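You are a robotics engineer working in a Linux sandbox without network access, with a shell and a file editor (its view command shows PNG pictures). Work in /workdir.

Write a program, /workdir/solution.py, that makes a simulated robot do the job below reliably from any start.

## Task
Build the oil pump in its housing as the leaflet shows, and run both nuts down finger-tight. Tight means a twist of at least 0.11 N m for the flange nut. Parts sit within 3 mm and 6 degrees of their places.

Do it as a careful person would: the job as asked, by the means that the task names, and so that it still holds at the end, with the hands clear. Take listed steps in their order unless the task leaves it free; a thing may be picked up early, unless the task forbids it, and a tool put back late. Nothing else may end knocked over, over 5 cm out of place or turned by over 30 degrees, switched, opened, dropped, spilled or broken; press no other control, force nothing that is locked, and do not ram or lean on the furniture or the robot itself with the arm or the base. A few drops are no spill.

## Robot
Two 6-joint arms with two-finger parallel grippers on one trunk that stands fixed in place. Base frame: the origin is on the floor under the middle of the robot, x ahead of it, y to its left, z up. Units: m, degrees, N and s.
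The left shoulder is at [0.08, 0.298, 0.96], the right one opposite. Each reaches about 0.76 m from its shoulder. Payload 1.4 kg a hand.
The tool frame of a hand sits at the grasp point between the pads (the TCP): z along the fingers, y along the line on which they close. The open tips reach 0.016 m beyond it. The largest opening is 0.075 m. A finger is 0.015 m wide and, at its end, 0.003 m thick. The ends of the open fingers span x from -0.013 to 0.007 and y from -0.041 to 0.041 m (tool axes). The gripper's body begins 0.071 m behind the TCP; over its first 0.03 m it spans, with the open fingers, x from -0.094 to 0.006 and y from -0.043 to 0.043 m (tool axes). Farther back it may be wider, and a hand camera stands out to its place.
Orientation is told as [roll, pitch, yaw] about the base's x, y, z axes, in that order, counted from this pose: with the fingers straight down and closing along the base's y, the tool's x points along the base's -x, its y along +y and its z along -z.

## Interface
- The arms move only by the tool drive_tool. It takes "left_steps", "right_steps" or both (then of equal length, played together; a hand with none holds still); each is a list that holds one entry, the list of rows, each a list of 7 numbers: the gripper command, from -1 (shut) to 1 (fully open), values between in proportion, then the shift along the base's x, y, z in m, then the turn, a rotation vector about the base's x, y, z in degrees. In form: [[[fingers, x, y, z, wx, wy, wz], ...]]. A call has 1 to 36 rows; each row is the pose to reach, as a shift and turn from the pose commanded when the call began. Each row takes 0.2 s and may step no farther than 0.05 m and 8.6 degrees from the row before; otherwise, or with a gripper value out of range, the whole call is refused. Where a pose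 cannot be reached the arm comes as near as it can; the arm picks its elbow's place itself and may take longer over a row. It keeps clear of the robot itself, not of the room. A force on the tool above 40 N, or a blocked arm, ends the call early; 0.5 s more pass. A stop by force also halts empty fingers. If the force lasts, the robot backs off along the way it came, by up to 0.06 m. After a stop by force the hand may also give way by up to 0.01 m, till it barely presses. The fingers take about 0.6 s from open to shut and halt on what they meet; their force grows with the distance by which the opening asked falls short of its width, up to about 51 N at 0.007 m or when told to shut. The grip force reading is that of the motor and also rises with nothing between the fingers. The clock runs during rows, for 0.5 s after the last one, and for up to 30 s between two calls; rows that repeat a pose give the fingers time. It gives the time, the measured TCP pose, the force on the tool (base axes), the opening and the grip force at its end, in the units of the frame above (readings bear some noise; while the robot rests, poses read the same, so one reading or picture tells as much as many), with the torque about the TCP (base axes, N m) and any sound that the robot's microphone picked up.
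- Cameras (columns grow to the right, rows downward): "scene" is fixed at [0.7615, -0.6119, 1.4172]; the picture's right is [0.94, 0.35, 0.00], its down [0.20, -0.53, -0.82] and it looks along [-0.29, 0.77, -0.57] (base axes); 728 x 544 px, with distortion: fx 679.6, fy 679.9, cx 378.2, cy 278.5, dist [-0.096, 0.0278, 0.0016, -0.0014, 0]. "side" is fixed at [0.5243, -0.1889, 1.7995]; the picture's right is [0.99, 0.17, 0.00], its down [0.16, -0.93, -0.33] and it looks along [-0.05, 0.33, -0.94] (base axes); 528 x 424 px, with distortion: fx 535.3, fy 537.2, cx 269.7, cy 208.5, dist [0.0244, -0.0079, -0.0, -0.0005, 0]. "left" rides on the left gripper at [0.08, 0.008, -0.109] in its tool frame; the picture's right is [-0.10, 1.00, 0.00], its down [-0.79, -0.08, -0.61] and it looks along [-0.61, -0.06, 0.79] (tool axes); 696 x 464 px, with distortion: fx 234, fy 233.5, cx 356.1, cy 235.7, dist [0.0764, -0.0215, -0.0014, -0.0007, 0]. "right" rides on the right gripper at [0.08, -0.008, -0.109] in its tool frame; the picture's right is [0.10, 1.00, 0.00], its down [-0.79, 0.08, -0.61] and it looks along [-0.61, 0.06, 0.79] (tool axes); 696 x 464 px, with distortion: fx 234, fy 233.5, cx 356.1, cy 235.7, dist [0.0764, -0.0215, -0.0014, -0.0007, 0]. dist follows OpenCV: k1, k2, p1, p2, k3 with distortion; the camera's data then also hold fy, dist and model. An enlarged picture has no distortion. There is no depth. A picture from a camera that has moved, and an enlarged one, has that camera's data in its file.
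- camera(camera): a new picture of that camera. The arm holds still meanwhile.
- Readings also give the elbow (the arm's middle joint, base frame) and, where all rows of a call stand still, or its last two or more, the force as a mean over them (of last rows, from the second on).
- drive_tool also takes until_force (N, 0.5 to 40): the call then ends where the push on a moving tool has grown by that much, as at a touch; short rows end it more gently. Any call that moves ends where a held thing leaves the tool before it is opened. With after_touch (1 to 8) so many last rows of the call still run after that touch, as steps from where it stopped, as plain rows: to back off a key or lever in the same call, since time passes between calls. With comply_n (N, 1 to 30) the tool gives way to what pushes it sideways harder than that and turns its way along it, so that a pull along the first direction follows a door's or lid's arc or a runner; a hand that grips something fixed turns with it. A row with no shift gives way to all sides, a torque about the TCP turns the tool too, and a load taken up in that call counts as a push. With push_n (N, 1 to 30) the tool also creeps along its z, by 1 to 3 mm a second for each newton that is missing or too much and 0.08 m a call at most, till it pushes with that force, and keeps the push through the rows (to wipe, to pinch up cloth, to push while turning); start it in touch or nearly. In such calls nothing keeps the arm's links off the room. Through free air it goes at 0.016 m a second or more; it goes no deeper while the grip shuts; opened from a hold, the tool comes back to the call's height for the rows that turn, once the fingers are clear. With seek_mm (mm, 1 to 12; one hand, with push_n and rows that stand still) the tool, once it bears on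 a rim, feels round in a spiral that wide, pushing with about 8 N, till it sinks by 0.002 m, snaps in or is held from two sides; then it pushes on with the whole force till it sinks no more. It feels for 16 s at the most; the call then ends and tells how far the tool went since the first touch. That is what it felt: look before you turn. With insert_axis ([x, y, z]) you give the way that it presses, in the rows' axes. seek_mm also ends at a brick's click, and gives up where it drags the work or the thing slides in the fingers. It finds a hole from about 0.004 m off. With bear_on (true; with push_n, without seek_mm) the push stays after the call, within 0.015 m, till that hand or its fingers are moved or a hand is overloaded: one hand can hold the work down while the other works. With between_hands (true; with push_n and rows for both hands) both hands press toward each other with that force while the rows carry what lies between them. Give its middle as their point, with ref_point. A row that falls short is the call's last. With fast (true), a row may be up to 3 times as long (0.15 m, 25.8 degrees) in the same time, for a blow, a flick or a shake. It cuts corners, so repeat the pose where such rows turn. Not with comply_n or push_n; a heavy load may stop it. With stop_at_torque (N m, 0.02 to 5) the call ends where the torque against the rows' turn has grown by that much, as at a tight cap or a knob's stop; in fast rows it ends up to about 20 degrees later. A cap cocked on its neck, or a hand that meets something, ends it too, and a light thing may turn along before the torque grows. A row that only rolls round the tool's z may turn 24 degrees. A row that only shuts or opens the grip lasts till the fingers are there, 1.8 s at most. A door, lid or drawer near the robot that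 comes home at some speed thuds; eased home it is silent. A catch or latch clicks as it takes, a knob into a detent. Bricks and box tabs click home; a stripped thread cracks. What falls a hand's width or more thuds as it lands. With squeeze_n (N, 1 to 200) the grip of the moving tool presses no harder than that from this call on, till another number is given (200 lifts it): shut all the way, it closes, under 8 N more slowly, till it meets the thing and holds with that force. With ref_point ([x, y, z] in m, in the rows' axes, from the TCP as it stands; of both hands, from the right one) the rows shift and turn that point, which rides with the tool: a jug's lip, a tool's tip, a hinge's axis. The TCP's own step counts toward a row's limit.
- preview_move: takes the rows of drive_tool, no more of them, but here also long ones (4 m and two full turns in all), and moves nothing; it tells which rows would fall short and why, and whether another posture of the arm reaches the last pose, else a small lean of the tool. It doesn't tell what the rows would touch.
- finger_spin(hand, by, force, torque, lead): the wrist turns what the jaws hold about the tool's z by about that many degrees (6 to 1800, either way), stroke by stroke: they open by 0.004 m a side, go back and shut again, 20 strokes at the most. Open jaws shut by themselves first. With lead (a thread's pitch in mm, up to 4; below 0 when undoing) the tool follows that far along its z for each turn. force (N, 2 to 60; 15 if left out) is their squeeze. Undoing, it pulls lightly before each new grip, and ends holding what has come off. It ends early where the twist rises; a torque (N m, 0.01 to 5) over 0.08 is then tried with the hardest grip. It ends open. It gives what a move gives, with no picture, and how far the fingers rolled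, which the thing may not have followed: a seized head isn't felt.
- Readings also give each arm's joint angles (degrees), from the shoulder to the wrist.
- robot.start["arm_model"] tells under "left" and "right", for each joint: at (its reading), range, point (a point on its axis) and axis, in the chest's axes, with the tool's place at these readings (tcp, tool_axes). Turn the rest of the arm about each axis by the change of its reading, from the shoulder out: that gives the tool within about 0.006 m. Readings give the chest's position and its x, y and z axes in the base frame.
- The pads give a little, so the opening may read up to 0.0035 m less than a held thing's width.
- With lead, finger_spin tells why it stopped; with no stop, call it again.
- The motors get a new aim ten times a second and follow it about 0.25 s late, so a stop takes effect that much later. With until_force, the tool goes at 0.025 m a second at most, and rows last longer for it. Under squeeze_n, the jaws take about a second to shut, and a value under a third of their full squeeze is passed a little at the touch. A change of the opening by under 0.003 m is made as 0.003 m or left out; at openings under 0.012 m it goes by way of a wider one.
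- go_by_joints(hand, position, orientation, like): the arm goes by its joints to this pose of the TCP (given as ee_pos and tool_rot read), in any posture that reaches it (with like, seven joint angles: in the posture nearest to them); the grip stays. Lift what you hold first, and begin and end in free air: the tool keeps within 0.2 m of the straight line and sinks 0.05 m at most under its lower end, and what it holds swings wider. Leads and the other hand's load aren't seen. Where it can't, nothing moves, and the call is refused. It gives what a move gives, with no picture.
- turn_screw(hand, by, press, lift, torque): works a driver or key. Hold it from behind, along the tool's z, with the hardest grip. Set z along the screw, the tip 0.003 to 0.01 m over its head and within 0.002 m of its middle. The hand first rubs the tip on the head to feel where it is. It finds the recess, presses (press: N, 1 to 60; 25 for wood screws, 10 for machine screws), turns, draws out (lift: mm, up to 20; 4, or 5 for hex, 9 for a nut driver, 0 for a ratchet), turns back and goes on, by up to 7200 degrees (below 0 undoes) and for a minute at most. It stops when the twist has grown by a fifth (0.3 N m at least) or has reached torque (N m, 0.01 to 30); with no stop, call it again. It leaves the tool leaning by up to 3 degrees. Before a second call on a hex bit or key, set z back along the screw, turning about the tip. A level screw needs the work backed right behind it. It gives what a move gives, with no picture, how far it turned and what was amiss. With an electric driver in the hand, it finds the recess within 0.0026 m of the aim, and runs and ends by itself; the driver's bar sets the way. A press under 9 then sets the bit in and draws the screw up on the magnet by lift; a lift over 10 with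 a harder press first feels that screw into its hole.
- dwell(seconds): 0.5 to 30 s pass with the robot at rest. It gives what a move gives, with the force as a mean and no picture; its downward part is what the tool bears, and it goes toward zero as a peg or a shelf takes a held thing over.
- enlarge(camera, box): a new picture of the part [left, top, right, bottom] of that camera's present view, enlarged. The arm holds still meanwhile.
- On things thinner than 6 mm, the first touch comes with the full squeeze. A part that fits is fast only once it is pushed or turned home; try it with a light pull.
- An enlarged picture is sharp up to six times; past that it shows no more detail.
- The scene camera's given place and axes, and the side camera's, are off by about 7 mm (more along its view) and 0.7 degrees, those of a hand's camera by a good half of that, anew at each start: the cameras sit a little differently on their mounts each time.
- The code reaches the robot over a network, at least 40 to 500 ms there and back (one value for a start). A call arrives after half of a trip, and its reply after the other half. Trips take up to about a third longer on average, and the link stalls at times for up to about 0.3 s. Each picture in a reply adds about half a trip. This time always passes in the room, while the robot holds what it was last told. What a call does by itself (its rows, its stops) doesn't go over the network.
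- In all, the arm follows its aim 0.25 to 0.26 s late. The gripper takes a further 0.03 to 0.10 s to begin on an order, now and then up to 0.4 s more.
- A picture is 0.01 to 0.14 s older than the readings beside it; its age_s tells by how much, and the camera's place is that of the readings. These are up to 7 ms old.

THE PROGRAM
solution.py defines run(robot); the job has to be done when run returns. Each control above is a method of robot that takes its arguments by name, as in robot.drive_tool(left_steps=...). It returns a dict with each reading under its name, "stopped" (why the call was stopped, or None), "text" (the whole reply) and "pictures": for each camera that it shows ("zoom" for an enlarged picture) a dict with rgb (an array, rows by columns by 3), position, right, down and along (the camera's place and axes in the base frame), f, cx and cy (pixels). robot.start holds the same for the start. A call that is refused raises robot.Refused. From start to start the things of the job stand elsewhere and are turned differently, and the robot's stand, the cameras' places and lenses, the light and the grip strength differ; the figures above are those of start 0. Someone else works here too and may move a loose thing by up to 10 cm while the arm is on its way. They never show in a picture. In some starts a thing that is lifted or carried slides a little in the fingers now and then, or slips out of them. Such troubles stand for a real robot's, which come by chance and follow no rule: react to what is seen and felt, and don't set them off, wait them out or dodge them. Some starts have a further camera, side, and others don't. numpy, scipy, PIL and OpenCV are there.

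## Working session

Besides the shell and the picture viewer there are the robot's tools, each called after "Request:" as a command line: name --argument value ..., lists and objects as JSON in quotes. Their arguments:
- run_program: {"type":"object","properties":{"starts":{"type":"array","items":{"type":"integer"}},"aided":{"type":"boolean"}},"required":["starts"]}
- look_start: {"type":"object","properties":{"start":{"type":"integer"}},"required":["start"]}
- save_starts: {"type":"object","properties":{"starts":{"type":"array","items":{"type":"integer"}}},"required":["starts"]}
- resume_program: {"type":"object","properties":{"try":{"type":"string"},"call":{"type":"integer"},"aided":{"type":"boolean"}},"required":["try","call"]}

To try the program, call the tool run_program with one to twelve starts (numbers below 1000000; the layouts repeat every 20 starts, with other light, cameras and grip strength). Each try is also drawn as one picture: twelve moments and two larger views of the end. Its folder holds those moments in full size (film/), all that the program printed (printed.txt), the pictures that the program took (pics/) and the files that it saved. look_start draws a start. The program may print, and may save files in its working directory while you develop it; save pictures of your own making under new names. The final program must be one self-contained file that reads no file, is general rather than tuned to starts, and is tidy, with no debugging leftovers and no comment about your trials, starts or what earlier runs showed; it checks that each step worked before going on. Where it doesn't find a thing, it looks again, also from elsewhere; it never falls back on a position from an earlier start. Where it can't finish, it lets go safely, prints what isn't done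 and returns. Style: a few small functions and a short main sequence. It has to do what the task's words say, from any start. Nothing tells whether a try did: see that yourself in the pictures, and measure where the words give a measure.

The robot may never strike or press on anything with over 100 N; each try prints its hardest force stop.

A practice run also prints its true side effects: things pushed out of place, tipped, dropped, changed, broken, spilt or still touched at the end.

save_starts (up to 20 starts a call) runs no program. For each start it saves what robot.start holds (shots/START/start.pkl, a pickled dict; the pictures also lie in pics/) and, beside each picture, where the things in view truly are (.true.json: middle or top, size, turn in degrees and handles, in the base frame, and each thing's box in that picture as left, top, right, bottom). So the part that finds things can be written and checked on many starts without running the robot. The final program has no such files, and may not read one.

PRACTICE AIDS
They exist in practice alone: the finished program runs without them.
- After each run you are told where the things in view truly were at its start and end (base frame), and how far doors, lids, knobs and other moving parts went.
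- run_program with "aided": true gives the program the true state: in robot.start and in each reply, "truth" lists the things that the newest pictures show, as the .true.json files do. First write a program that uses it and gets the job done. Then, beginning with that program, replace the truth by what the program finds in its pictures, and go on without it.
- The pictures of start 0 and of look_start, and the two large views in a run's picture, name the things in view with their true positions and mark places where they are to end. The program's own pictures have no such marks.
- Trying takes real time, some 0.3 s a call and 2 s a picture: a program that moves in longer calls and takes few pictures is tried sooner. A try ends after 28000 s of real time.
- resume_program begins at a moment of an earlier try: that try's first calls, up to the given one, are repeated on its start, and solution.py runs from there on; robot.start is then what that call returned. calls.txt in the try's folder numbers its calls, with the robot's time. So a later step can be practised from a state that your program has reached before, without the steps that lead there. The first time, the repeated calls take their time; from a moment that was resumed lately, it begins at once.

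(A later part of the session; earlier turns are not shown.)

View /workdir/runs/002_start0/z0.png

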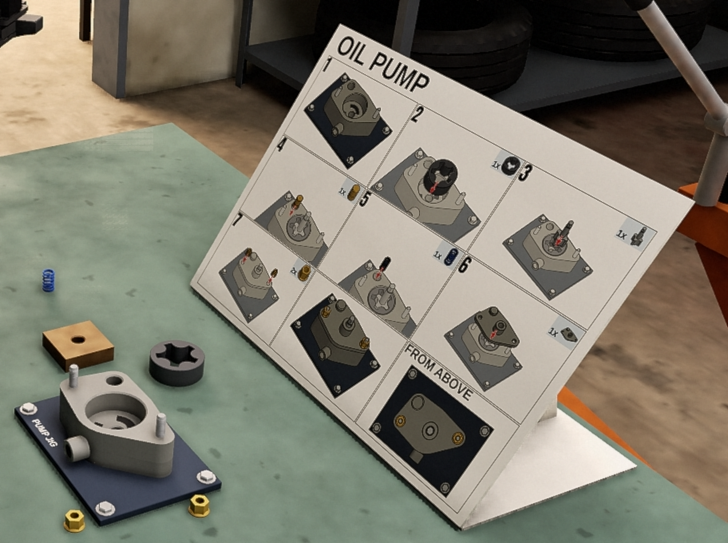

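View /workdir/runs/002_start0/z1.png

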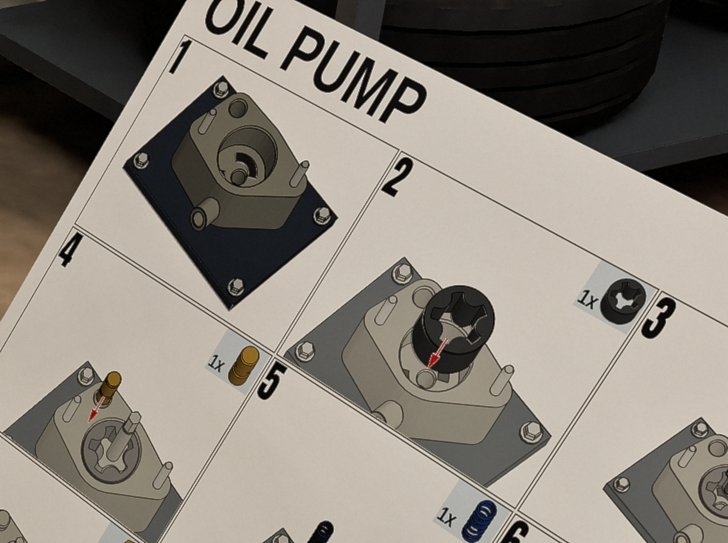

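View /workdir/runs/002_start0/z2.png

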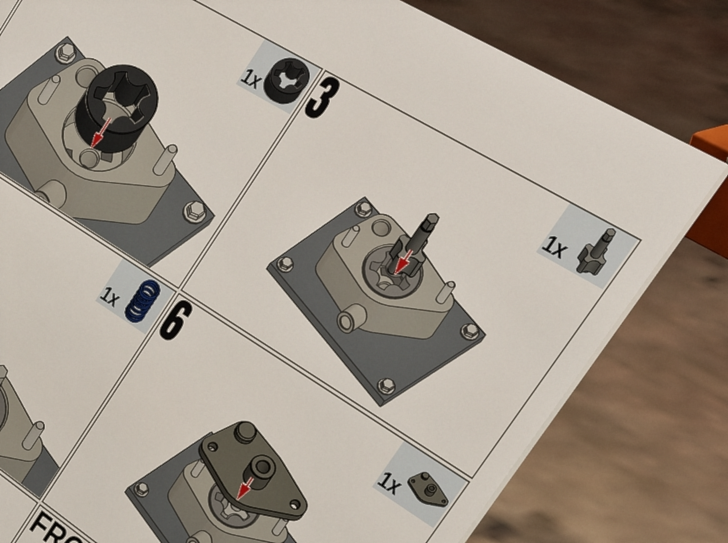

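View /workdir/runs/002_start0/z3.png

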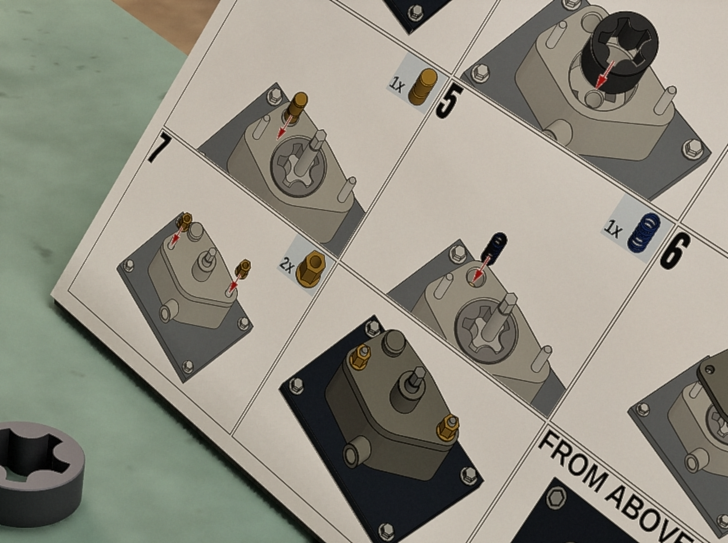

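View /workdir/runs/002_start0/z4.png

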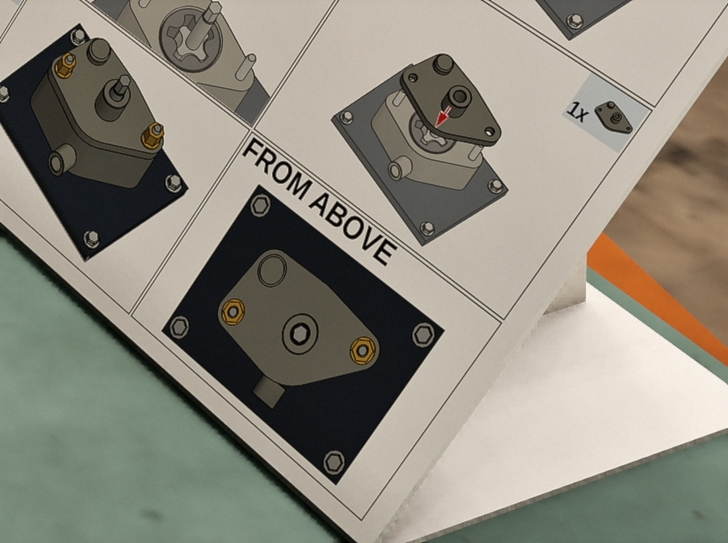

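View /workdir/runs/002_start0/z5.png

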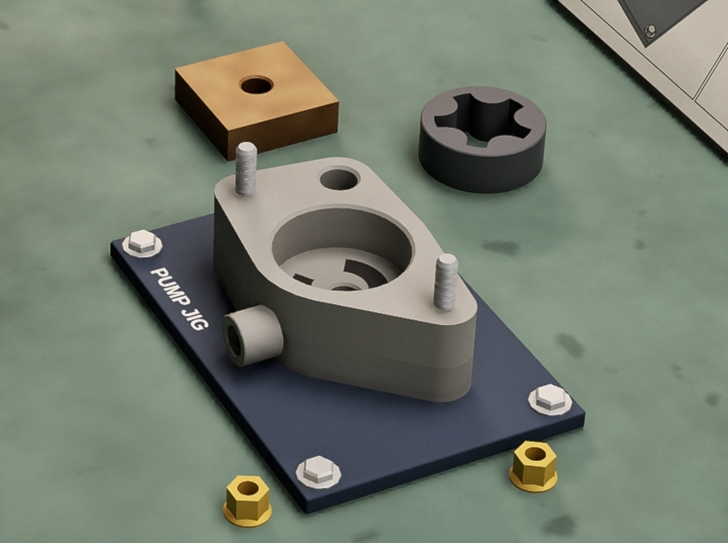

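View /workdir/runs/002_start0/z6.png

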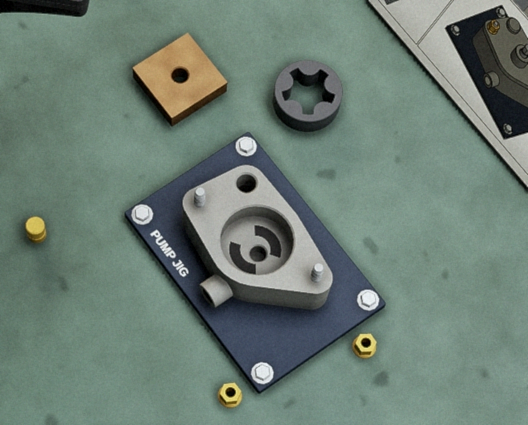

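```bash
cd /workdir && mkdir -p view && python3 -c "
from PIL import Image
import numpy as np
ims=[Image.open(f'runs/002_start0/z{i}.png').resize((546,408)) for i in (7,8,9)]
Image.fromarray(np.hstack([np.array(i) for i in ims])).save('view/a.png')
for k in range(0,20,10):
    ims=[np.array(Image.open(f'shots/{i}/pics/000_scene.png').convert('RGB').resize((485,362))) for i in range(k,k+10)]+[np.zeros((362,485,3),np.uint8)]*2
    Image.fromarray(np.vstack([np.hstack(ims[j:j+4]) for j in (0,4,8)])).save(f'view/s{k}.png')
"
python3 -c "
import pickle, json
s=pickle.load(open('shots/0/start.pkl','rb'))
print(s.keys())
print(json.dumps(s.get('arm_model'),default=str))
for i in range(20):
    s=pickle.load(open(f'shots/{i}/start.pkl','rb'))
    T={}
    for c in s['pictures']:
        for t in json.load(open(f'shots/{i}/pics/000_{c}.true.json'))['things']:
            T[(t['name'],tuple(t['centre']))]=t
    print(i, s['left_ee_pos'], s['right_ee_pos'], s['chest position'], {c:(p['rgb'].shape[:2],p['f']) for c,p in s['pictures'].items()}, s['pictures']['scene']['position'])
    print('    ', '; '.join(f\"{k[0].split()[0][:3]+k[0].split()[1][:3]} {k[1]} {t['size']}\" for k,t in sorted(T.items())))
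"; python3 -c "import cv2, scipy, numpy; print(cv2.__version__, scipy.__version__, numpy.__version__)"; pip list 2>/dev/null
```

```text
dict_keys(['stopped', 'text', 'time', 'left_ee_pos', 'left_tool_rot', 'left_wrist_force', 'left_torque', 'left_gripper_width', 'left_grip_force', 'left_joint angles', 'left_elbow', 'right_ee_pos', 'right_tool_rot', 'right_wrist_force', 'right_torque', 'right_gripper_width', 'right_grip_force', 'right_joint angles', 'right_elbow', 'chest position', 'chest axes', 'pictures', 'arm_model'])
{"left": {"at": [6.32, 9.12, 0.0, 86.33, 84.19, 89.9, 6.13], "range": [[-148.0, 173.0], [-88.0, 118.0], [0.0, 0.0], [2.0, 175.0], [-88.0, 88.0], [2.0, 178.0], [-118.0, 118.0]], "point": [[0.06, 0.3, -0.0409], [0.0799, 0.2978, 0.0], [0.0799, 0.2978, 0.0], [0.1215, 0.2932, 0.2607], [0.3696, 0.2657, 0.2971], [0.4093, 0.2613, 0.2233], [0.3702, 0.2656, 0.1878]], "axis": [[0.0, 0.0, -1.0], [0.1101, 0.9939, 0.0], [0.0, 0.0, 0.0], [0.1101, 0.9939, 0.0], [0.1101, 0.9939, 0.0], [0.9939, -0.1101, 0.0062], [-0.006, 0.0024, 1.0]], "slides": [false, false, false, false, false, false, false], "tcp": [0.327, 0.2654, 0.0565], "tool_axes": [[-1.0, 0.0033, -0.006], [0.0033, 1.0, -0.0024], [0.006, -0.0024, -1.0]]}, "right": {"at": [-17.77, 6.79, 0.0, 97.82, 76.43, 90.61, -17.34], "range": [[-148.0, 173.0], [-88.0, 118.0], [0.0, 0.0], [2.0, 175.0], [-88.0, 88.0], [2.0, 178.0], [-118.0, 118.0]], "point": [[0.06, -0.3, -0.0409], [0.0791, -0.3061, 0.0], [0.0791, -0.3061, 0.0], [0.1088, -0.3156, 0.2622], [0.349, -0.3926, 0.2584], [0.3853, -0.4042, 0.1837], [0.3469, -0.3923, 0.1491]], "axis": [[0.0, 0.0, 1.0], [0.3051, 0.9523, 0.0], [0.0, 0.0, 0.0], [0.3051, 0.9523, 0.0], [0.3051, 0.9523, 0.0], [-0.9522, 0.3051, 0.0181], [-0.0205, -0.0047, -0.9998]], "slides": [false, false, false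, false, false, false, false], "tcp": [0.3003, -0.3926, 0.0191], "tool_axes": [[-0.9998, 0.0074, 0.0205], [0.0073, 1.0, -0.0048], [-0.0205, -0.0047, -0.9998]]}}
0 [0.3269, 0.2655, 1.0167] [0.3003, -0.3926, 0.9789] [0.0001, -0.0001, 0.9599] {'scene': ((544, 728), 679.6), 'right': ((464, 696), 234.0), 'left': ((464, 696), 234.0), 'side': ((424, 528), 535.3)} [ 0.7615 -0.6119  1.4172]
     flanut (0.529, 0.1, 0.745) [0.017, 0.017, 0.011]; flanut (0.62, 0.153, 0.745) [0.017, 0.017, 0.011]; innrot (0.457, 0.005, 0.774) [0.032, 0.032, 0.068]; outrot (0.551, 0.341, 0.75) [0.052, 0.052, 0.02]; pumcov (0.679, 0.012, 0.752) [0.118, 0.07, 0.024]; relplu (0.368, 0.198, 0.75) [0.014, 0.014, 0.02]; relspr (0.385, 0.444, 0.751) [0.013, 0.013, 0.022]
1 [0.339, 0.2052, 0.981] [0.2793, -0.4409, 0.9801] [-0.0, -0.0, 0.9599] {'scene': ((544, 728), 679.6), 'right': ((464, 696), 234.0), 'left': ((464, 696), 234.0), 'side': ((424, 528), 573.5)} [ 0.2903 -0.6619  1.5737]
     fanrel (0.63, -0.444, 0.764) [0.024, 0.028, 0.036]; fanrel (0.63, -0.392, 0.764) [0.024, 0.028, 0.036]; flanut (0.442, 0.02, 0.745) [0.017, 0.017, 0.011]; flanut (0.654, -0.085, 0.745) [0.017, 0.017, 0.011]; horrel (0.63, -0.548, 0.764) [0.024, 0.028, 0.036]; innrot (0.464, -0.094, 0.782) [0.032, 0.032, 0.068]; outrot (0.411, 0.26, 0.75) [0.052, 0.052, 0.02]; pancov (0.49, -0.47, 0.768) [0.203, 0.147, 0.056]; pumcov (0.493, -0.204, 0.752) [0.118, 0.07, 0.024]; pumrel (0.63, -0.496, 0.764) [0.024, 0.028, 0.036]; relplu (0.526, 0.202, 0.75) [0.014, 0.014, 0.02]; relspr (0.473, 0.065, 0.751) [0.013, 0.013, 0.022]
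2 [0.3264, 0.2217, 0.9813] [0.2757, -0.4403, 0.9783] [0.0001, 0.0001, 0.9597] {'scene': ((544, 728), 498.6), 'right': ((464, 696), 234.0), 'left': ((464, 696), 234.0), 'side': ((424, 528), 446.6)} [ 0.1293 -0.5398  1.6065]
     fanrel (0.63, -0.444, 0.764) [0.024, 0.028, 0.036]; fanrel (0.63, -0.392, 0.764) [0.024, 0.028, 0.036]; flanut (0.432, -0.092, 0.745) [0.017, 0.017, 0.011]; flanut (0.672, -0.068, 0.745) [0.017, 0.017, 0.011]; horrel (0.63, -0.548, 0.764) [0.024, 0.028, 0.036]; innrot (0.667, -0.154, 0.774) [0.032, 0.032, 0.068]; outrot (0.466, 0.297, 0.75) [0.052, 0.052, 0.02]; pancov (0.49, -0.47, 0.768) [0.203, 0.147, 0.056]; pumcov (0.486, -0.189, 0.752) [0.118, 0.07, 0.024]; pumrel (0.63, -0.496, 0.764) [0.024, 0.028, 0.036]; relplu (0.349, 0.234, 0.75) [0.014, 0.014, 0.02]; relspr (0.422, 0.015, 0.751) [0.013, 0.013, 0.022]
3 [0.3154, 0.1033, 0.9819] [0.2943, -0.1528, 0.9814] [-0.0, 0.0, 0.96] {'scene': ((544, 728), 601.9), 'right': ((464, 696), 234.0), 'left': ((464, 696), 234.0), 'side': ((424, 528), 523.8)} [ 1.0753 -0.4709  1.3544]
     flanut (0.351, -0.12, 0.745) [0.017, 0.017, 0.011]; flanut (0.51, -0.009, 0.745) [0.017, 0.017, 0.011]; innrot (0.526, -0.206, 0.782) [0.032, 0.032, 0.068]; outrot (0.394, 0.102, 0.75) [0.052, 0.052, 0.02]; pumcov (0.479, -0.378, 0.752) [0.118, 0.07, 0.024]; relplu (0.461, 0.132, 0.75) [0.014, 0.014, 0.02]; relspr (0.642, -0.037, 0.751) [0.013, 0.013, 0.022]
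4 [0.2989, 0.1448, 1.0134] [0.2602, -0.4716, 1.0245] [-0.0001, -0.0001, 0.96] {'scene': ((544, 728), 603.7), 'right': ((464, 696), 234.0), 'left': ((464, 696), 234.0), 'side': ((424, 528), 573.5)} [0.3301 0.5903 1.3738]
     fanrel (0.63, -0.492, 0.764) [0.024, 0.028, 0.036]; flanut (0.569, -0.339, 0.745) [0.017, 0.017, 0.011]; flanut (0.618, -0.21, 0.745) [0.017, 0.017, 0.011]; innrot (0.531, -0.208, 0.782) [0.032, 0.032, 0.068]; outrot (0.57, 0.186, 0.75) [0.052, 0.052, 0.02]; pancov (0.49, -0.57, 0.768) [0.203, 0.147, 0.056]; pumcov (0.439, -0.014, 0.752) [0.118, 0.07, 0.024]; relplu (0.517, 0.078, 0.75) [0.014, 0.014, 0.02]; relspr (0.661, 0.057, 0.751) [0.013, 0.013, 0.022]
5 [0.2633, 0.0614, 0.9833] [0.3163, -0.2349, 0.9812] [-0.0002, 0.0, 0.96] {'scene': ((544, 728), 570.4), 'right': ((464, 696), 234.0), 'left': ((464, 696), 234.0), 'side': ((424, 528), 464.1)} [ 1.043  -0.0178  1.47  ]
     fanrel (0.63, -0.444, 0.764) [0.024, 0.028, 0.036]; fanrel (0.63, -0.392, 0.764) [0.024, 0.028, 0.036]; flanut (0.427, -0.206, 0.745) [0.017, 0.017, 0.011]; flanut (0.476, -0.224, 0.745) [0.017, 0.017, 0.011]; innrot (0.508, -0.147, 0.774) [0.032, 0.032, 0.068]; outrot (0.326, -0.222, 0.75) [0.052, 0.052, 0.02]; pancov (0.49, -0.47, 0.768) [0.203, 0.147, 0.056]; pumcov (0.595, -0.183, 0.752) [0.118, 0.07, 0.024]; relplu (0.32, 0.2, 0.75) [0.014, 0.014, 0.02]; relspr (0.337, 0.16, 0.751) [0.013, 0.013, 0.022]
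6 [0.2974, 0.4019, 0.9781] [0.3028, -0.2525, 1.0059] [0.0001, 0.0, 0.9601] {'scene': ((544, 728), 616.9), 'right': ((464, 696), 234.0), 'left': ((464, 696), 234.0), 'side': ((424, 528), 573.5)} [1.1741 0.1177 1.4279]
     fanrel (0.63, -0.442, 0.764) [0.024, 0.028, 0.036]; flanut (0.516, -0.181, 0.745) [0.017, 0.017, 0.011]; flanut (0.556, -0.391, 0.745) [0.017, 0.017, 0.011]; innrot (0.519, 0.189, 0.774) [0.032, 0.032, 0.068]; outrot (0.581, -0.236, 0.75) [0.052, 0.052, 0.02]; pancov (0.49, -0.52, 0.768) [0.203, 0.147, 0.056]; pumcov (0.4, -0.155, 0.752) [0.118, 0.07, 0.024]; relplu (0.437, -0.033, 0.75) [0.014, 0.014, 0.02]; relspr (0.4, 0.018, 0.751) [0.013, 0.013, 0.022]
7 [0.256, 0.4703, 1.0251] [0.2699, -0.4547, 0.9792] [0.0002, 0.0002, 0.9599] {'scene': ((544, 728), 679.6), 'right': ((464, 696), 234.0), 'left': ((464, 696), 234.0), 'side': ((424, 528), 375.1)} [1.1904 0.0504 1.5033]
     fanrel (0.63, -0.394, 0.764) [0.024, 0.028, 0.036]; fanrel (0.63, -0.342, 0.764) [0.024, 0.028, 0.036]; flanut (0.578, -0.194, 0.745) [0.017, 0.017, 0.011]; flanut (0.623, -0.198, 0.745) [0.017, 0.017, 0.011]; horrel (0.63, -0.498, 0.764) [0.024, 0.028, 0.036]; innrot (0.411, 0.329, 0.774) [0.032, 0.032, 0.068]; outrot (0.465, 0.148, 0.75) [0.052, 0.052, 0.02]; pancov (0.49, -0.42, 0.768) [0.203, 0.147, 0.056]; pumcov (0.471, -0.137, 0.752) [0.118, 0.07, 0.024]; pumrel (0.63, -0.446, 0.764) [0.024, 0.028, 0.036]; relplu (0.406, 0.261, 0.75) [0.014, 0.014, 0.02]; relspr (0.567, 0.286, 0.751) [0.013, 0.013, 0.022]
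8 [0.3332, 0.2114, 0.9818] [0.2783, -0.4368, 0.9792] [-0.0001, 0.0001, 0.96] {'scene': ((544, 728), 679.6), 'right': ((464, 696), 234.0), 'left': ((464, 696), 234.0), 'side': ((424, 528), 573.5)} [ 0.6039 -0.8205  1.3765]
     fanrel (0.63, -0.444, 0.764) [0.024, 0.028, 0.036]; fanrel (0.63, -0.392, 0.764) [0.024, 0.028, 0.036]; flanut (0.453, -0.034, 0.745) [0.017, 0.017, 0.011]; flanut (0.642, -0.157, 0.745) [0.017, 0.017, 0.011]; horrel (0.63, -0.548, 0.764) [0.024, 0.028, 0.036]; innrot (0.669, -0.093, 0.774) [0.032, 0.032, 0.068]; outrot (0.358, 0.14, 0.75) [0.052, 0.052, 0.02]; pancov (0.49, -0.47, 0.768) [0.203, 0.147, 0.056]; pumcov (0.348, 0.024, 0.752) [0.118, 0.07, 0.024]; pumrel (0.63, -0.496, 0.764) [0.024, 0.028, 0.036]; relplu (0.502, 0.146, 0.75) [0.014, 0.014, 0.02]; relspr (0.602, 0.022, 0.751) [0.013, 0.013, 0.022]
9 [0.2575, 0.0973, 1.0133] [0.2798, -0.1817, 1.0183] [0.0, -0.0, 0.9601] {'scene': ((544, 728), 679.6), 'right': ((464, 696), 234.0), 'left': ((464, 696), 234.0), 'side': ((424, 528), 472.2)} [ 0.0396 -0.6916  1.3722]
     flanut (0.411, -0.279, 0.745) [0.017, 0.017, 0.011]; flanut (0.495, 0.002, 0.745) [0.017, 0.017, 0.011]; innrot (0.351, -0.23, 0.774) [0.032, 0.032, 0.068]; outrot (0.376, 0.038, 0.75) [0.052, 0.052, 0.02]; pumcov (0.558, -0.301, 0.752) [0.118, 0.07, 0.024]; relplu (0.456, 0.03, 0.75) [0.014, 0.014, 0.02]; relspr (0.599, 0.089, 0.751) [0.013, 0.013, 0.022]
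10 [0.3025, 0.3907, 0.9777] [0.3298, -0.346, 0.9811] [-0.0001, -0.0, 0.9602] {'scene': ((544, 728), 545.6), 'right': ((464, 696), 234.0), 'left': ((464, 696), 234.0), 'side': ((424, 528), 498.7)} [ 0.9936 -0.4059  1.4654]
     fanrel (0.63, -0.544, 0.764) [0.024, 0.028, 0.036]; fanrel (0.63, -0.492, 0.764) [0.024, 0.028, 0.036]; flanut (0.385, -0.298, 0.745) [0.017, 0.017, 0.011]; flanut (0.485, 0.031, 0.745) [0.017, 0.017, 0.011]; innrot (0.349, -0.191, 0.774) [0.032, 0.032, 0.068]; outrot (0.425, 0.131, 0.75) [0.052, 0.052, 0.02]; pancov (0.49, -0.57, 0.768) [0.203, 0.147, 0.056]; pumcov (0.618, -0.259, 0.752) [0.118, 0.07, 0.024]; pumrel (0.63, -0.596, 0.764) [0.024, 0.028, 0.036]; relplu (0.432, -0.232, 0.75) [0.014, 0.014, 0.02]; relspr (0.555, 0.11, 0.751) [0.013, 0.013, 0.022]
11 [0.2098, 0.5158, 0.9789] [0.2984, -0.3972, 0.9791] [0.0001, -0.0001, 0.9602] {'scene': ((544, 728), 608.7), 'right': ((464, 696), 234.0), 'left': ((464, 696), 234.0), 'side': ((424, 528), 541.7)} [ 0.1636 -0.045   1.8334]
     fanrel (0.63, -0.394, 0.764) [0.024, 0.028, 0.036]; fanrel (0.63, -0.342, 0.764) [0.024, 0.028, 0.036]; flanut (0.303, -0.189, 0.745) [0.017, 0.017, 0.011]; flanut (0.504, 0.157, 0.745) [0.017, 0.017, 0.011]; horrel (0.63, -0.498, 0.764) [0.024, 0.028, 0.036]; innrot (0.536, 0.272, 0.774) [0.032, 0.032, 0.068]; outrot (0.387, 0.219, 0.75) [0.052, 0.052, 0.02]; pancov (0.49, -0.42, 0.768) [0.203, 0.147, 0.056]; pumcov (0.625, 0.007, 0.752) [0.118, 0.07, 0.024]; pumrel (0.63, -0.446, 0.764) [0.024, 0.028, 0.036]; relplu (0.483, 0.341, 0.75) [0.014, 0.014, 0.02]; relspr (0.403, -0.076, 0.751) [0.013, 0.013, 0.022]
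12 [0.2958, 0.259, 0.9802] [0.2932, -0.4169, 0.9788] [0.0002, -0.0, 0.9602] {'scene': ((544, 728), 605.8), 'right': ((464, 696), 234.0), 'left': ((464, 696), 234.0), 'side': ((424, 528), 462.3)} [0.2988 0.6886 1.3595]
     fanrel (0.63, -0.344, 0.764) [0.024, 0.028, 0.036]; fanrel (0.63, -0.292, 0.764) [0.024, 0.028, 0.036]; flanut (0.371, 0.085, 0.745) [0.017, 0.017, 0.011]; flanut (0.435, -0.007, 0.745) [0.017, 0.017, 0.011]; horrel (0.63, -0.448, 0.764) [0.024, 0.028, 0.036]; innrot (0.288, 0.146, 0.774) [0.032, 0.032, 0.068]; outrot (0.395, 0.156, 0.75) [0.052, 0.052, 0.02]; pancov (0.49, -0.37, 0.768) [0.203, 0.147, 0.056]; pumcov (0.616, 0.006, 0.752) [0.118, 0.07, 0.024]; pumrel (0.63, -0.396, 0.764) [0.024, 0.028, 0.036]; relplu (0.52, 0.31, 0.75) [0.014, 0.014, 0.02]; relspr (0.633, 0.198, 0.751) [0.013, 0.013, 0.022]
13 [0.291, 0.1642, 1.015] [0.2654, -0.4597, 1.0091] [0.0, 0.0, 0.9601] {'scene': ((544, 728), 679.6), 'right': ((464, 696), 234.0), 'left': ((464, 696), 234.0), 'side': ((424, 528), 469.4)} [ 0.2511 -0.5929  1.5952]
     fanrel (0.63, -0.444, 0.764) [0.024, 0.028, 0.036]; fanrel (0.63, -0.392, 0.764) [0.024, 0.028, 0.036]; flanut (0.327, -0.098, 0.745) [0.017, 0.017, 0.011]; flanut (0.418, 0.063, 0.745) [0.017, 0.017, 0.011]; horrel (0.63, -0.548, 0.764) [0.024, 0.028, 0.036]; innrot (0.638, -0.268, 0.774) [0.032, 0.032, 0.068]; outrot (0.376, 0.196, 0.75) [0.052, 0.052, 0.02]; pancov (0.49, -0.47, 0.768) [0.203, 0.147, 0.056]; pumcov (0.517, -0.178, 0.752) [0.118, 0.07, 0.024]; pumrel (0.63, -0.496, 0.764) [0.024, 0.028, 0.036]; relplu (0.39, -0.024, 0.75) [0.014, 0.014, 0.02]; relspr (0.387, 0.299, 0.751) [0.013, 0.013, 0.022]
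14 [0.2718, 0.447, 0.9786] [0.2547, -0.478, 0.9802] [-0.0001, -0.0, 0.9601] {'scene': ((544, 728), 668.3), 'right': ((464, 696), 234.0), 'left': ((464, 696), 234.0), 'side': ((424, 528), 436.8)} [ 0.8028 -0.5551  1.6298]
     fanrel (0.63, -0.444, 0.764) [0.024, 0.028, 0.036]; fanrel (0.63, -0.392, 0.764) [0.024, 0.028, 0.036]; flanut (0.405, -0.3, 0.745) [0.017, 0.017, 0.011]; flanut (0.526, -0.233, 0.745) [0.017, 0.017, 0.011]; horrel (0.63, -0.548, 0.764) [0.024, 0.028, 0.036]; innrot (0.474, 0.153, 0.753) [0.032, 0.032, 0.068]; outrot (0.642, -0.073, 0.75) [0.052, 0.052, 0.02]; pancov (0.49, -0.47, 0.768) [0.203, 0.147, 0.056]; pumcov (0.416, 0.043, 0.752) [0.118, 0.07, 0.024]; pumrel (0.63, -0.496, 0.764) [0.024, 0.028, 0.036]; relplu (0.564, 0.196, 0.75) [0.014, 0.014, 0.02]; relspr (0.671, 0.027, 0.751) [0.013, 0.013, 0.022]
15 [0.3034, 0.1362, 0.9818] [0.2504, -0.4804, 0.9786] [-0.0, -0.0, 0.9601] {'scene': ((544, 728), 679.6), 'right': ((464, 696), 234.0), 'left': ((464, 696), 234.0), 'side': ((424, 528), 573.5)} [1.1185 0.3167 1.8423]
     fanrel (0.63, -0.444, 0.764) [0.024, 0.028, 0.036]; fanrel (0.63, -0.392, 0.764) [0.024, 0.028, 0.036]; flanut (0.423, -0.099, 0.745) [0.017, 0.017, 0.011]; flanut (0.609, -0.263, 0.745) [0.017, 0.017, 0.011]; horrel (0.63, -0.548, 0.764) [0.024, 0.028, 0.036]; innrot (0.467, -0.198, 0.774) [0.032, 0.032, 0.068]; outrot (0.479, 0.214, 0.75) [0.052, 0.052, 0.02]; pancov (0.49, -0.47, 0.768) [0.203, 0.147, 0.056]; pumcov (0.635, -0.137, 0.752) [0.118, 0.07, 0.024]; pumrel (0.63, -0.496, 0.764) [0.024, 0.028, 0.036]; relplu (0.446, -0.15, 0.75) [0.014, 0.014, 0.02]; relspr (0.441, 0.063, 0.751) [0.013, 0.013, 0.022]
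16 [0.2841, 0.4323, 0.9789] [0.2894, -0.1651, 0.9809] [0.0001, -0.0, 0.9599] {'scene': ((544, 728), 605.7), 'right': ((464, 696), 234.0), 'left': ((464, 696), 234.0), 'side': ((424, 528), 545.6)} [1.1329 0.1319 1.4613]
     flanut (0.377, -0.299, 0.745) [0.017, 0.017, 0.011]; flanut (0.384, -0.135, 0.745) [0.017, 0.017, 0.011]; innrot (0.466, 0.104, 0.774) [0.032, 0.032, 0.068]; outrot (0.343, 0.042, 0.75) [0.052, 0.052, 0.02]; pumcov (0.556, -0.23, 0.752) [0.118, 0.07, 0.024]; relplu (0.539, 0.214, 0.75) [0.014, 0.014, 0.02]; relspr (0.389, -0.095, 0.751) [0.013, 0.013, 0.022]
17 [0.28, 0.44, 0.9784] [0.2437, -0.4827, 0.9791] [-0.0, -0.0, 0.96] {'scene': ((544, 728), 679.6), 'right': ((464, 696), 234.0), 'left': ((464, 696), 234.0), 'side': ((424, 528), 415.1)} [0.244  0.5589 1.6428]
     fanrel (0.63, -0.444, 0.764) [0.024, 0.028, 0.036]; fanrel (0.63, -0.392, 0.764) [0.024, 0.028, 0.036]; flanut (0.344, -0.271, 0.745) [0.017, 0.017, 0.011]; flanut (0.435, -0.269, 0.745) [0.017, 0.017, 0.011]; horrel (0.63, -0.548, 0.764) [0.024, 0.028, 0.036]; innrot (0.46, -0.173, 0.774) [0.032, 0.032, 0.068]; outrot (0.419, -0.032, 0.75) [0.052, 0.052, 0.02]; pancov (0.49, -0.47, 0.768) [0.203, 0.147, 0.056]; pumcov (0.568, -0.162, 0.752) [0.118, 0.07, 0.024]; pumrel (0.63, -0.496, 0.764) [0.024, 0.028, 0.036]; relplu (0.486, 0.24, 0.75) [0.014, 0.014, 0.02]; relspr (0.571, 0.207, 0.751) [0.013, 0.013, 0.022]
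18 [0.2635, 0.4617, 1.0271] [0.3063, -0.1422, 0.9841] [-0.0, -0.0001, 0.9602] {'scene': ((544, 728), 568.7), 'right': ((464, 696), 234.0), 'left': ((464, 696), 234.0), 'side': ((424, 528), 447.8)} [ 0.9418 -0.3814  1.4495]
     flanut (0.406, 0.096, 0.745) [0.017, 0.017, 0.011]; flanut (0.443, 0.065, 0.745) [0.017, 0.017, 0.011]; innrot (0.387, 0.196, 0.774) [0.032, 0.032, 0.068]; outrot (0.628, 0.018, 0.75) [0.052, 0.052, 0.02]; pancov (0.49, -0.47, 0.768) [0.203, 0.147, 0.056]; pumcov (0.46, -0.186, 0.752) [0.118, 0.07, 0.024]; relplu (0.449, 0.116, 0.75) [0.014, 0.014, 0.02]; relspr (0.455, -0.005, 0.751) [0.013, 0.013, 0.022]
19 [0.2452, 0.4803, 0.9772] [0.2757, -0.4409, 1.009] [-0.0, 0.0, 0.9601] {'scene': ((544, 728), 527.9), 'right': ((464, 696), 234.0), 'left': ((464, 696), 234.0), 'side': ((424, 528), 573.5)} [0.2284 0.6097 1.6317]
     fanrel (0.63, -0.344, 0.764) [0.024, 0.028, 0.036]; flanut (0.437, 0.076, 0.745) [0.017, 0.017, 0.011]; flanut (0.465, 0.169, 0.745) [0.017, 0.017, 0.011]; horrel (0.63, -0.448, 0.764) [0.024, 0.028, 0.036]; innrot (0.44, 0.229, 0.774) [0.032, 0.032, 0.068]; outrot (0.517, -0.06, 0.75) [0.052, 0.052, 0.02]; pancov (0.49, -0.37, 0.768) [0.203, 0.147, 0.056]; pumcov (0.417, -0.171, 0.752) [0.118, 0.07, 0.024]; pumrel (0.63, -0.396, 0.764) [0.024, 0.028, 0.036]; relplu (0.639, 0.235, 0.75) [0.014, 0.014, 0.02]; relspr (0.506, 0.259, 0.751) [0.013, 0.013, 0.022]
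4.12.0 1.16.1 2.3.5
```

View /workdir/view/a.png

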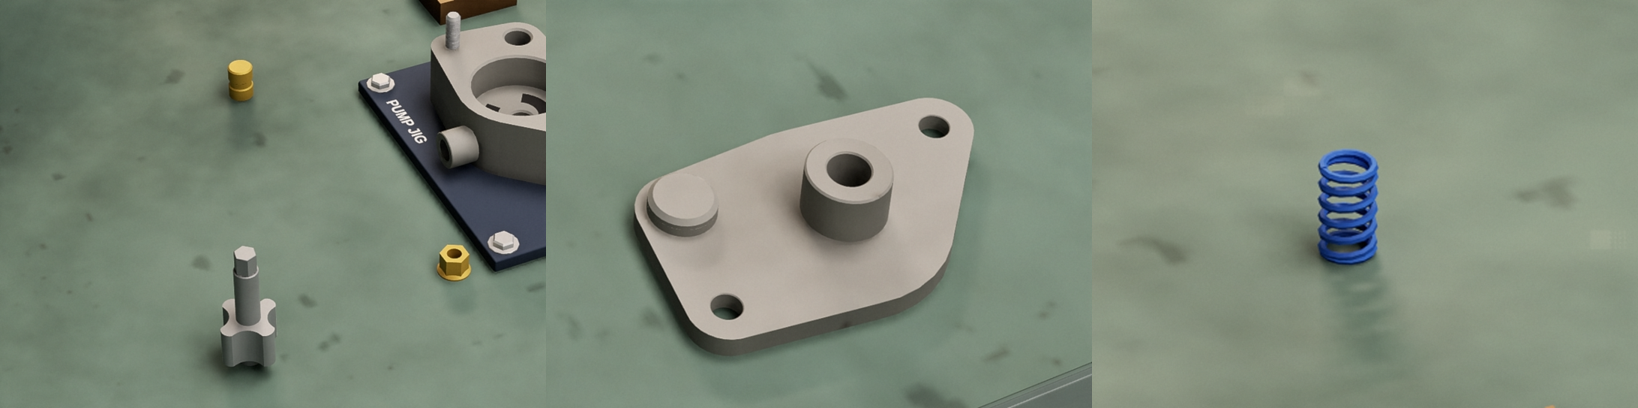

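View /workdir/view/s0.png

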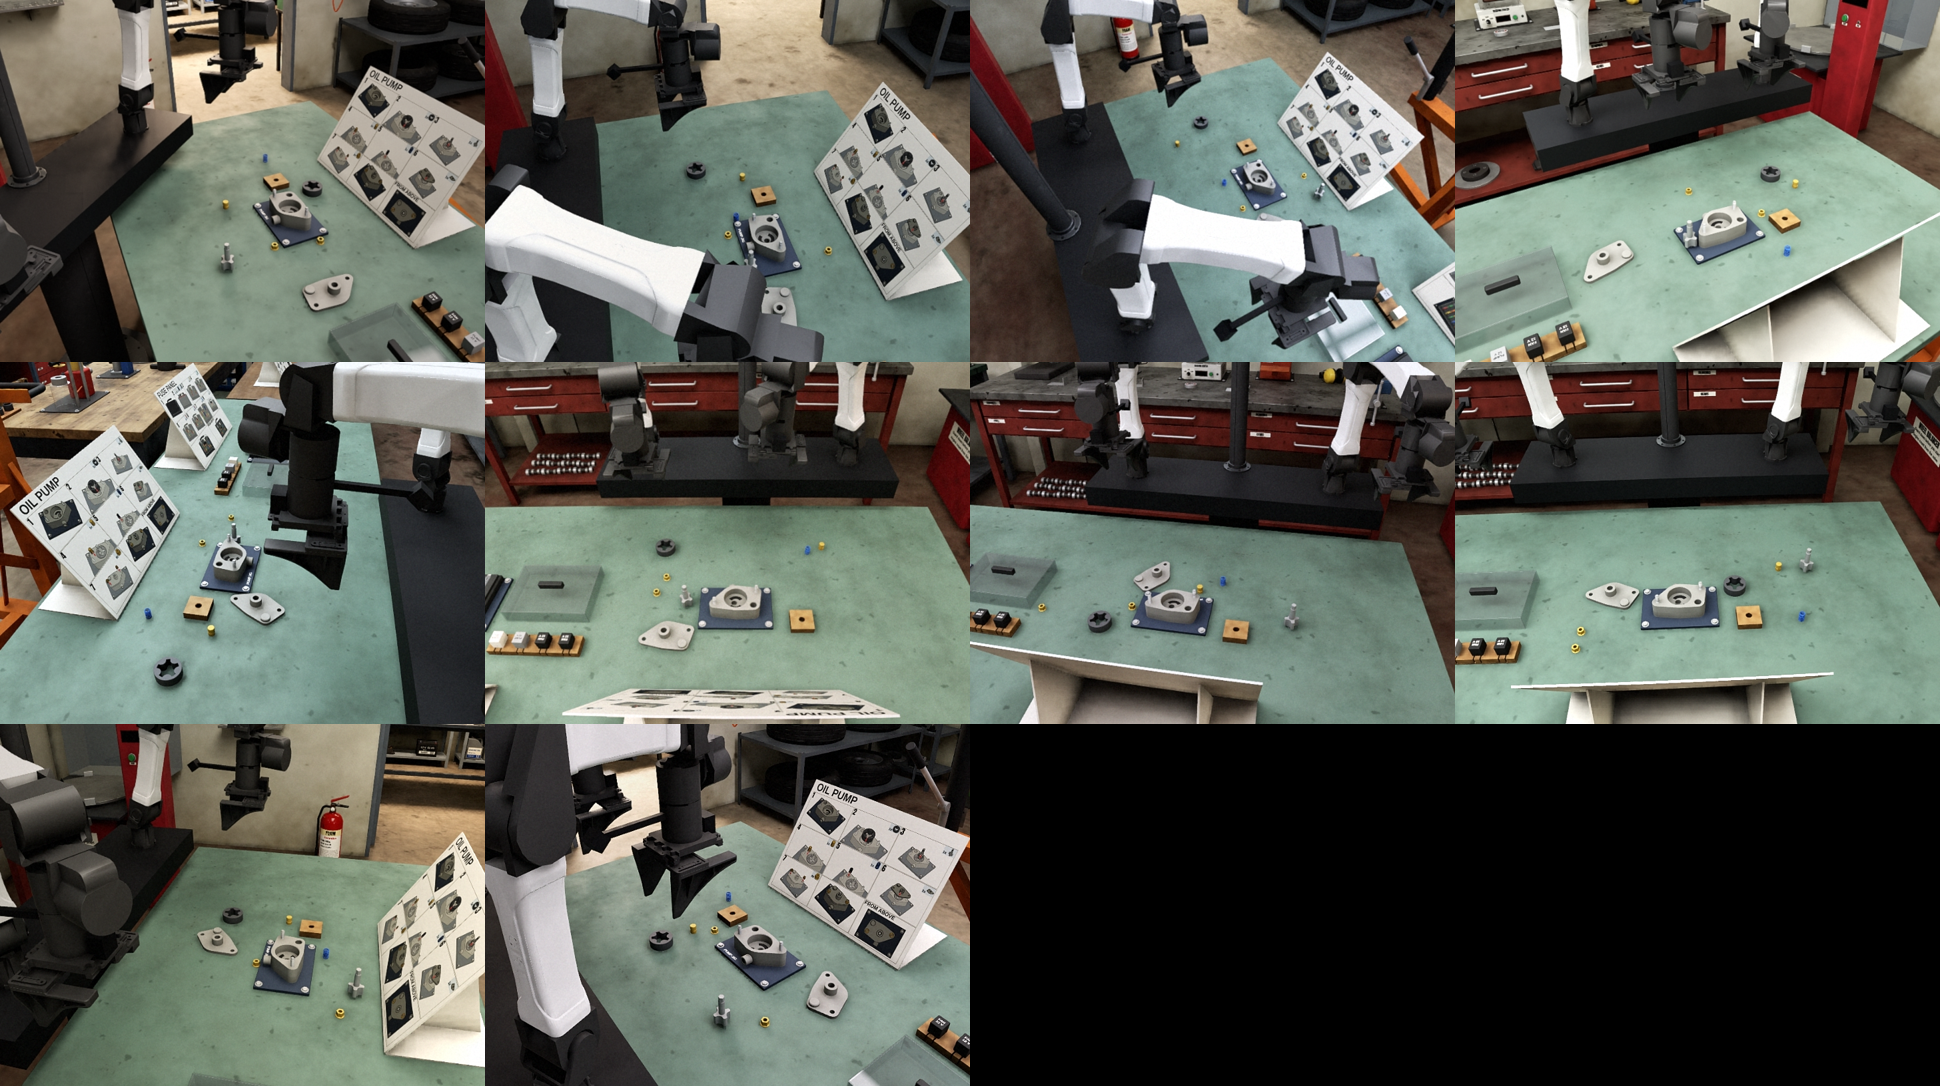

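View /workdir/view/s10.png

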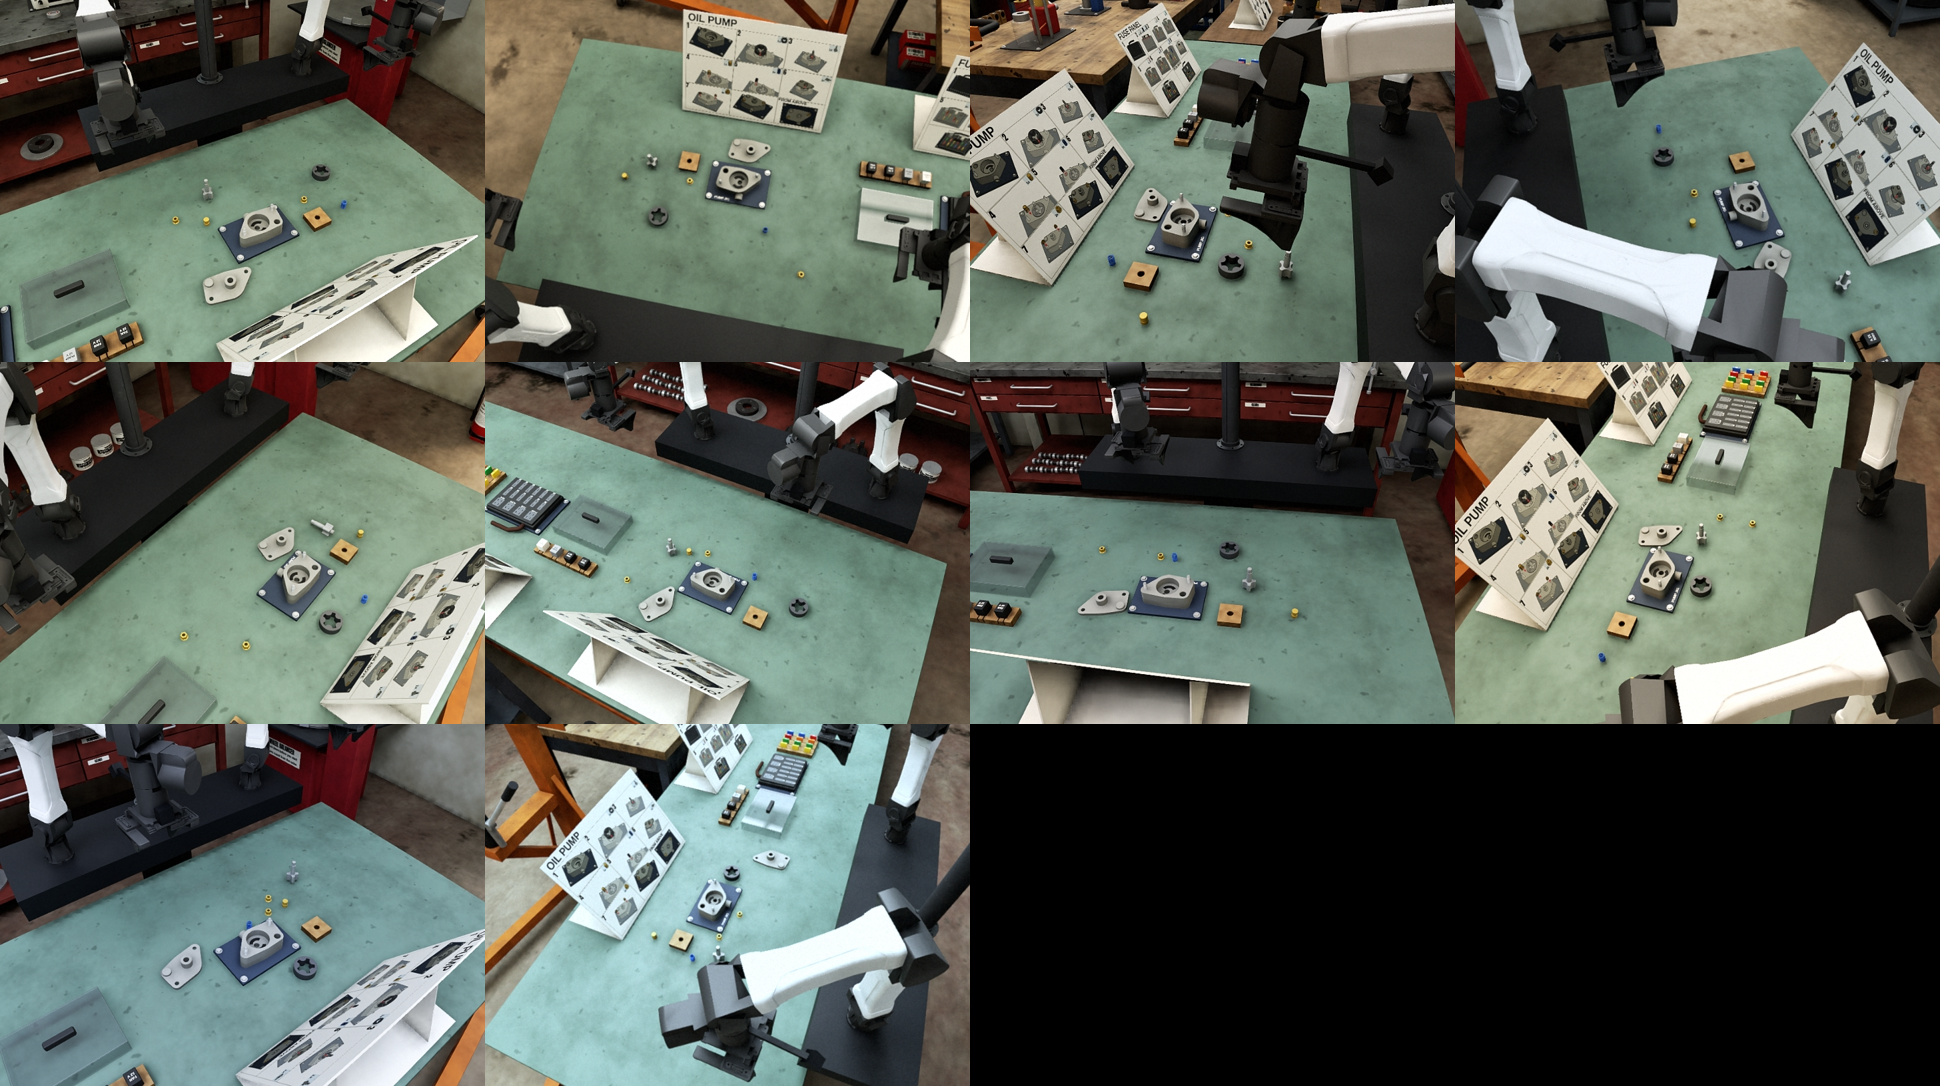

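```bash
mkdir -p /workdir/dev && cd /workdir && cat > dev/util.py <<'EOF'
import numpy as np, cv2, pickle, json, glob
from PIL import Image
def proj(p, X):
    R=np.array([p['right'],p['down'],p['along']],float); u,_,v=np.linalg.svd(R); R=u@v
    c=(np.asarray(X,float)-p['position'])@R.T
    x=c[...,0]/c[...,2]; y=c[...,1]/c[...,2]
    if p.get('dist') is not None:
        k1,k2,p1,p2,k3=p['dist']; r=x*x+y*y; g=1+k1*r+k2*r*r+k3*r**3
        x,y=x*g+2*p1*x*y+p2*(r+2*x*x), y*g+p1*(r+2*y*y)+2*p2*x*y
    return np.stack([x*p['f']+p['cx'], y*p.get('fy',p['f'])+p['cy']],-1)
def start(i): return pickle.load(open(f'/workdir/shots/{i}/start.pkl','rb'))
def truth(i):
    T={}
    for f in glob.glob(f'/workdir/shots/{i}/pics/*.true.json'):
        for t in json.load(open(f))['things']: T[(t['name'],tuple(t['centre']))]=t
    return list(T.values())
def grid(ims, n, name, size=None):
    if size: ims=[cv2.resize(i,size,interpolation=cv2.INTER_AREA) for i in ims]
    ims=list(ims)+[np.zeros_like(ims[0])]*((-len(ims))%n)
    Image.fromarray(np.vstack([np.hstack(ims[j:j+n]) for j in range(0,len(ims),n)])).save('/workdir/view/'+name)
def loadpic(f):
    p=json.load(open(f.replace('.png','.json'))); p['rgb']=np.array(Image.open(f).convert('RGB')); return p
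EOF
cat > dev/ortho.py <<'EOF'
from util import *
ims=[]
xs=np.arange(0.8,0.2,-0.0025); ys=np.arange(0.55,-0.55,-0.0025)
X=np.stack(list(np.meshgrid(xs,ys,indexing='ij'))+[np.full((len(xs),len(ys)),0.745)],-1)
for i in range(20):
    s=start(i); p=s['pictures']['side']
    uv=proj(p,X).astype(np.float32)
    im=cv2.remap(p['rgb'],uv[...,0],uv[...,1],cv2.INTER_LINEAR)
    for y in (0.3,-0.3):
        for r in (0.49,0.556):
            cv2.circle(im,(int((0.55-y)/.0025),int((0.8-0.06)/.0025)),int(r/.0025),(255,0,0),1)
    cv2.putText(im,str(i),(5,20),0,0.7,(255,255,0),2)
    ims.append(im); print(i,p['position'],p['along'])
grid(ims,4,'a.png')
EOF
cd dev && python3 ortho.py
```

```text
0 [ 0.5243 -0.1889  1.7995] [-0.0549  0.3254 -0.944 ]
1 [0.1648 0.3411 2.0612] [ 0.2052 -0.2957 -0.933 ]
2 [ 0.6978 -0.0223  1.7575] [-0.3013 -0.012  -0.9535]
3 [ 0.1276 -0.7662  1.4079] [ 0.3541  0.694  -0.6269]
4 [ 0.1713 -0.2596  1.7274] [ 0.3701  0.2353 -0.8987]
5 [0.2079 0.2335 1.7136] [ 0.1999 -0.328  -0.9233]
6 [0.2385 0.2887 1.7595] [ 0.2158 -0.396  -0.8925]
7 [0.1805 0.0125 1.8433] [ 0.2682  0.0155 -0.9632]
8 [0.1553 0.0238 2.1074] [ 0.1681 -0.0965 -0.981 ]
9 [0.3115 0.1603 1.6786] [ 0.1797 -0.3025 -0.9361]
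10 [0.1451 0.2164 1.7509] [ 0.2529 -0.3454 -0.9037]
11 [0.8326 0.7427 1.4358] [-0.415  -0.6784 -0.6062]
12 [0.2938 0.2036 1.7475] [ 0.182  -0.1352 -0.9739]
13 [ 1.1013 -0.2945  1.4106] [-0.7441  0.209  -0.6345]
14 [ 0.2291 -0.1726  1.8479] [ 0.1722  0.1125 -0.9786]
15 [ 0.282  -0.3391  1.7489] [ 0.2301  0.3295 -0.9157]
16 [0.1969 0.2657 1.7859] [ 0.1974 -0.3463 -0.9171]
17 [ 0.1894 -0.064   1.8347] [ 0.1772  0.0679 -0.9818]
18 [0.3062 0.0577 1.797 ] [ 0.1444 -0.0687 -0.9871]
19 [ 0.0612 -0.2698  2.1342] [ 0.2417  0.2718 -0.9315]
```

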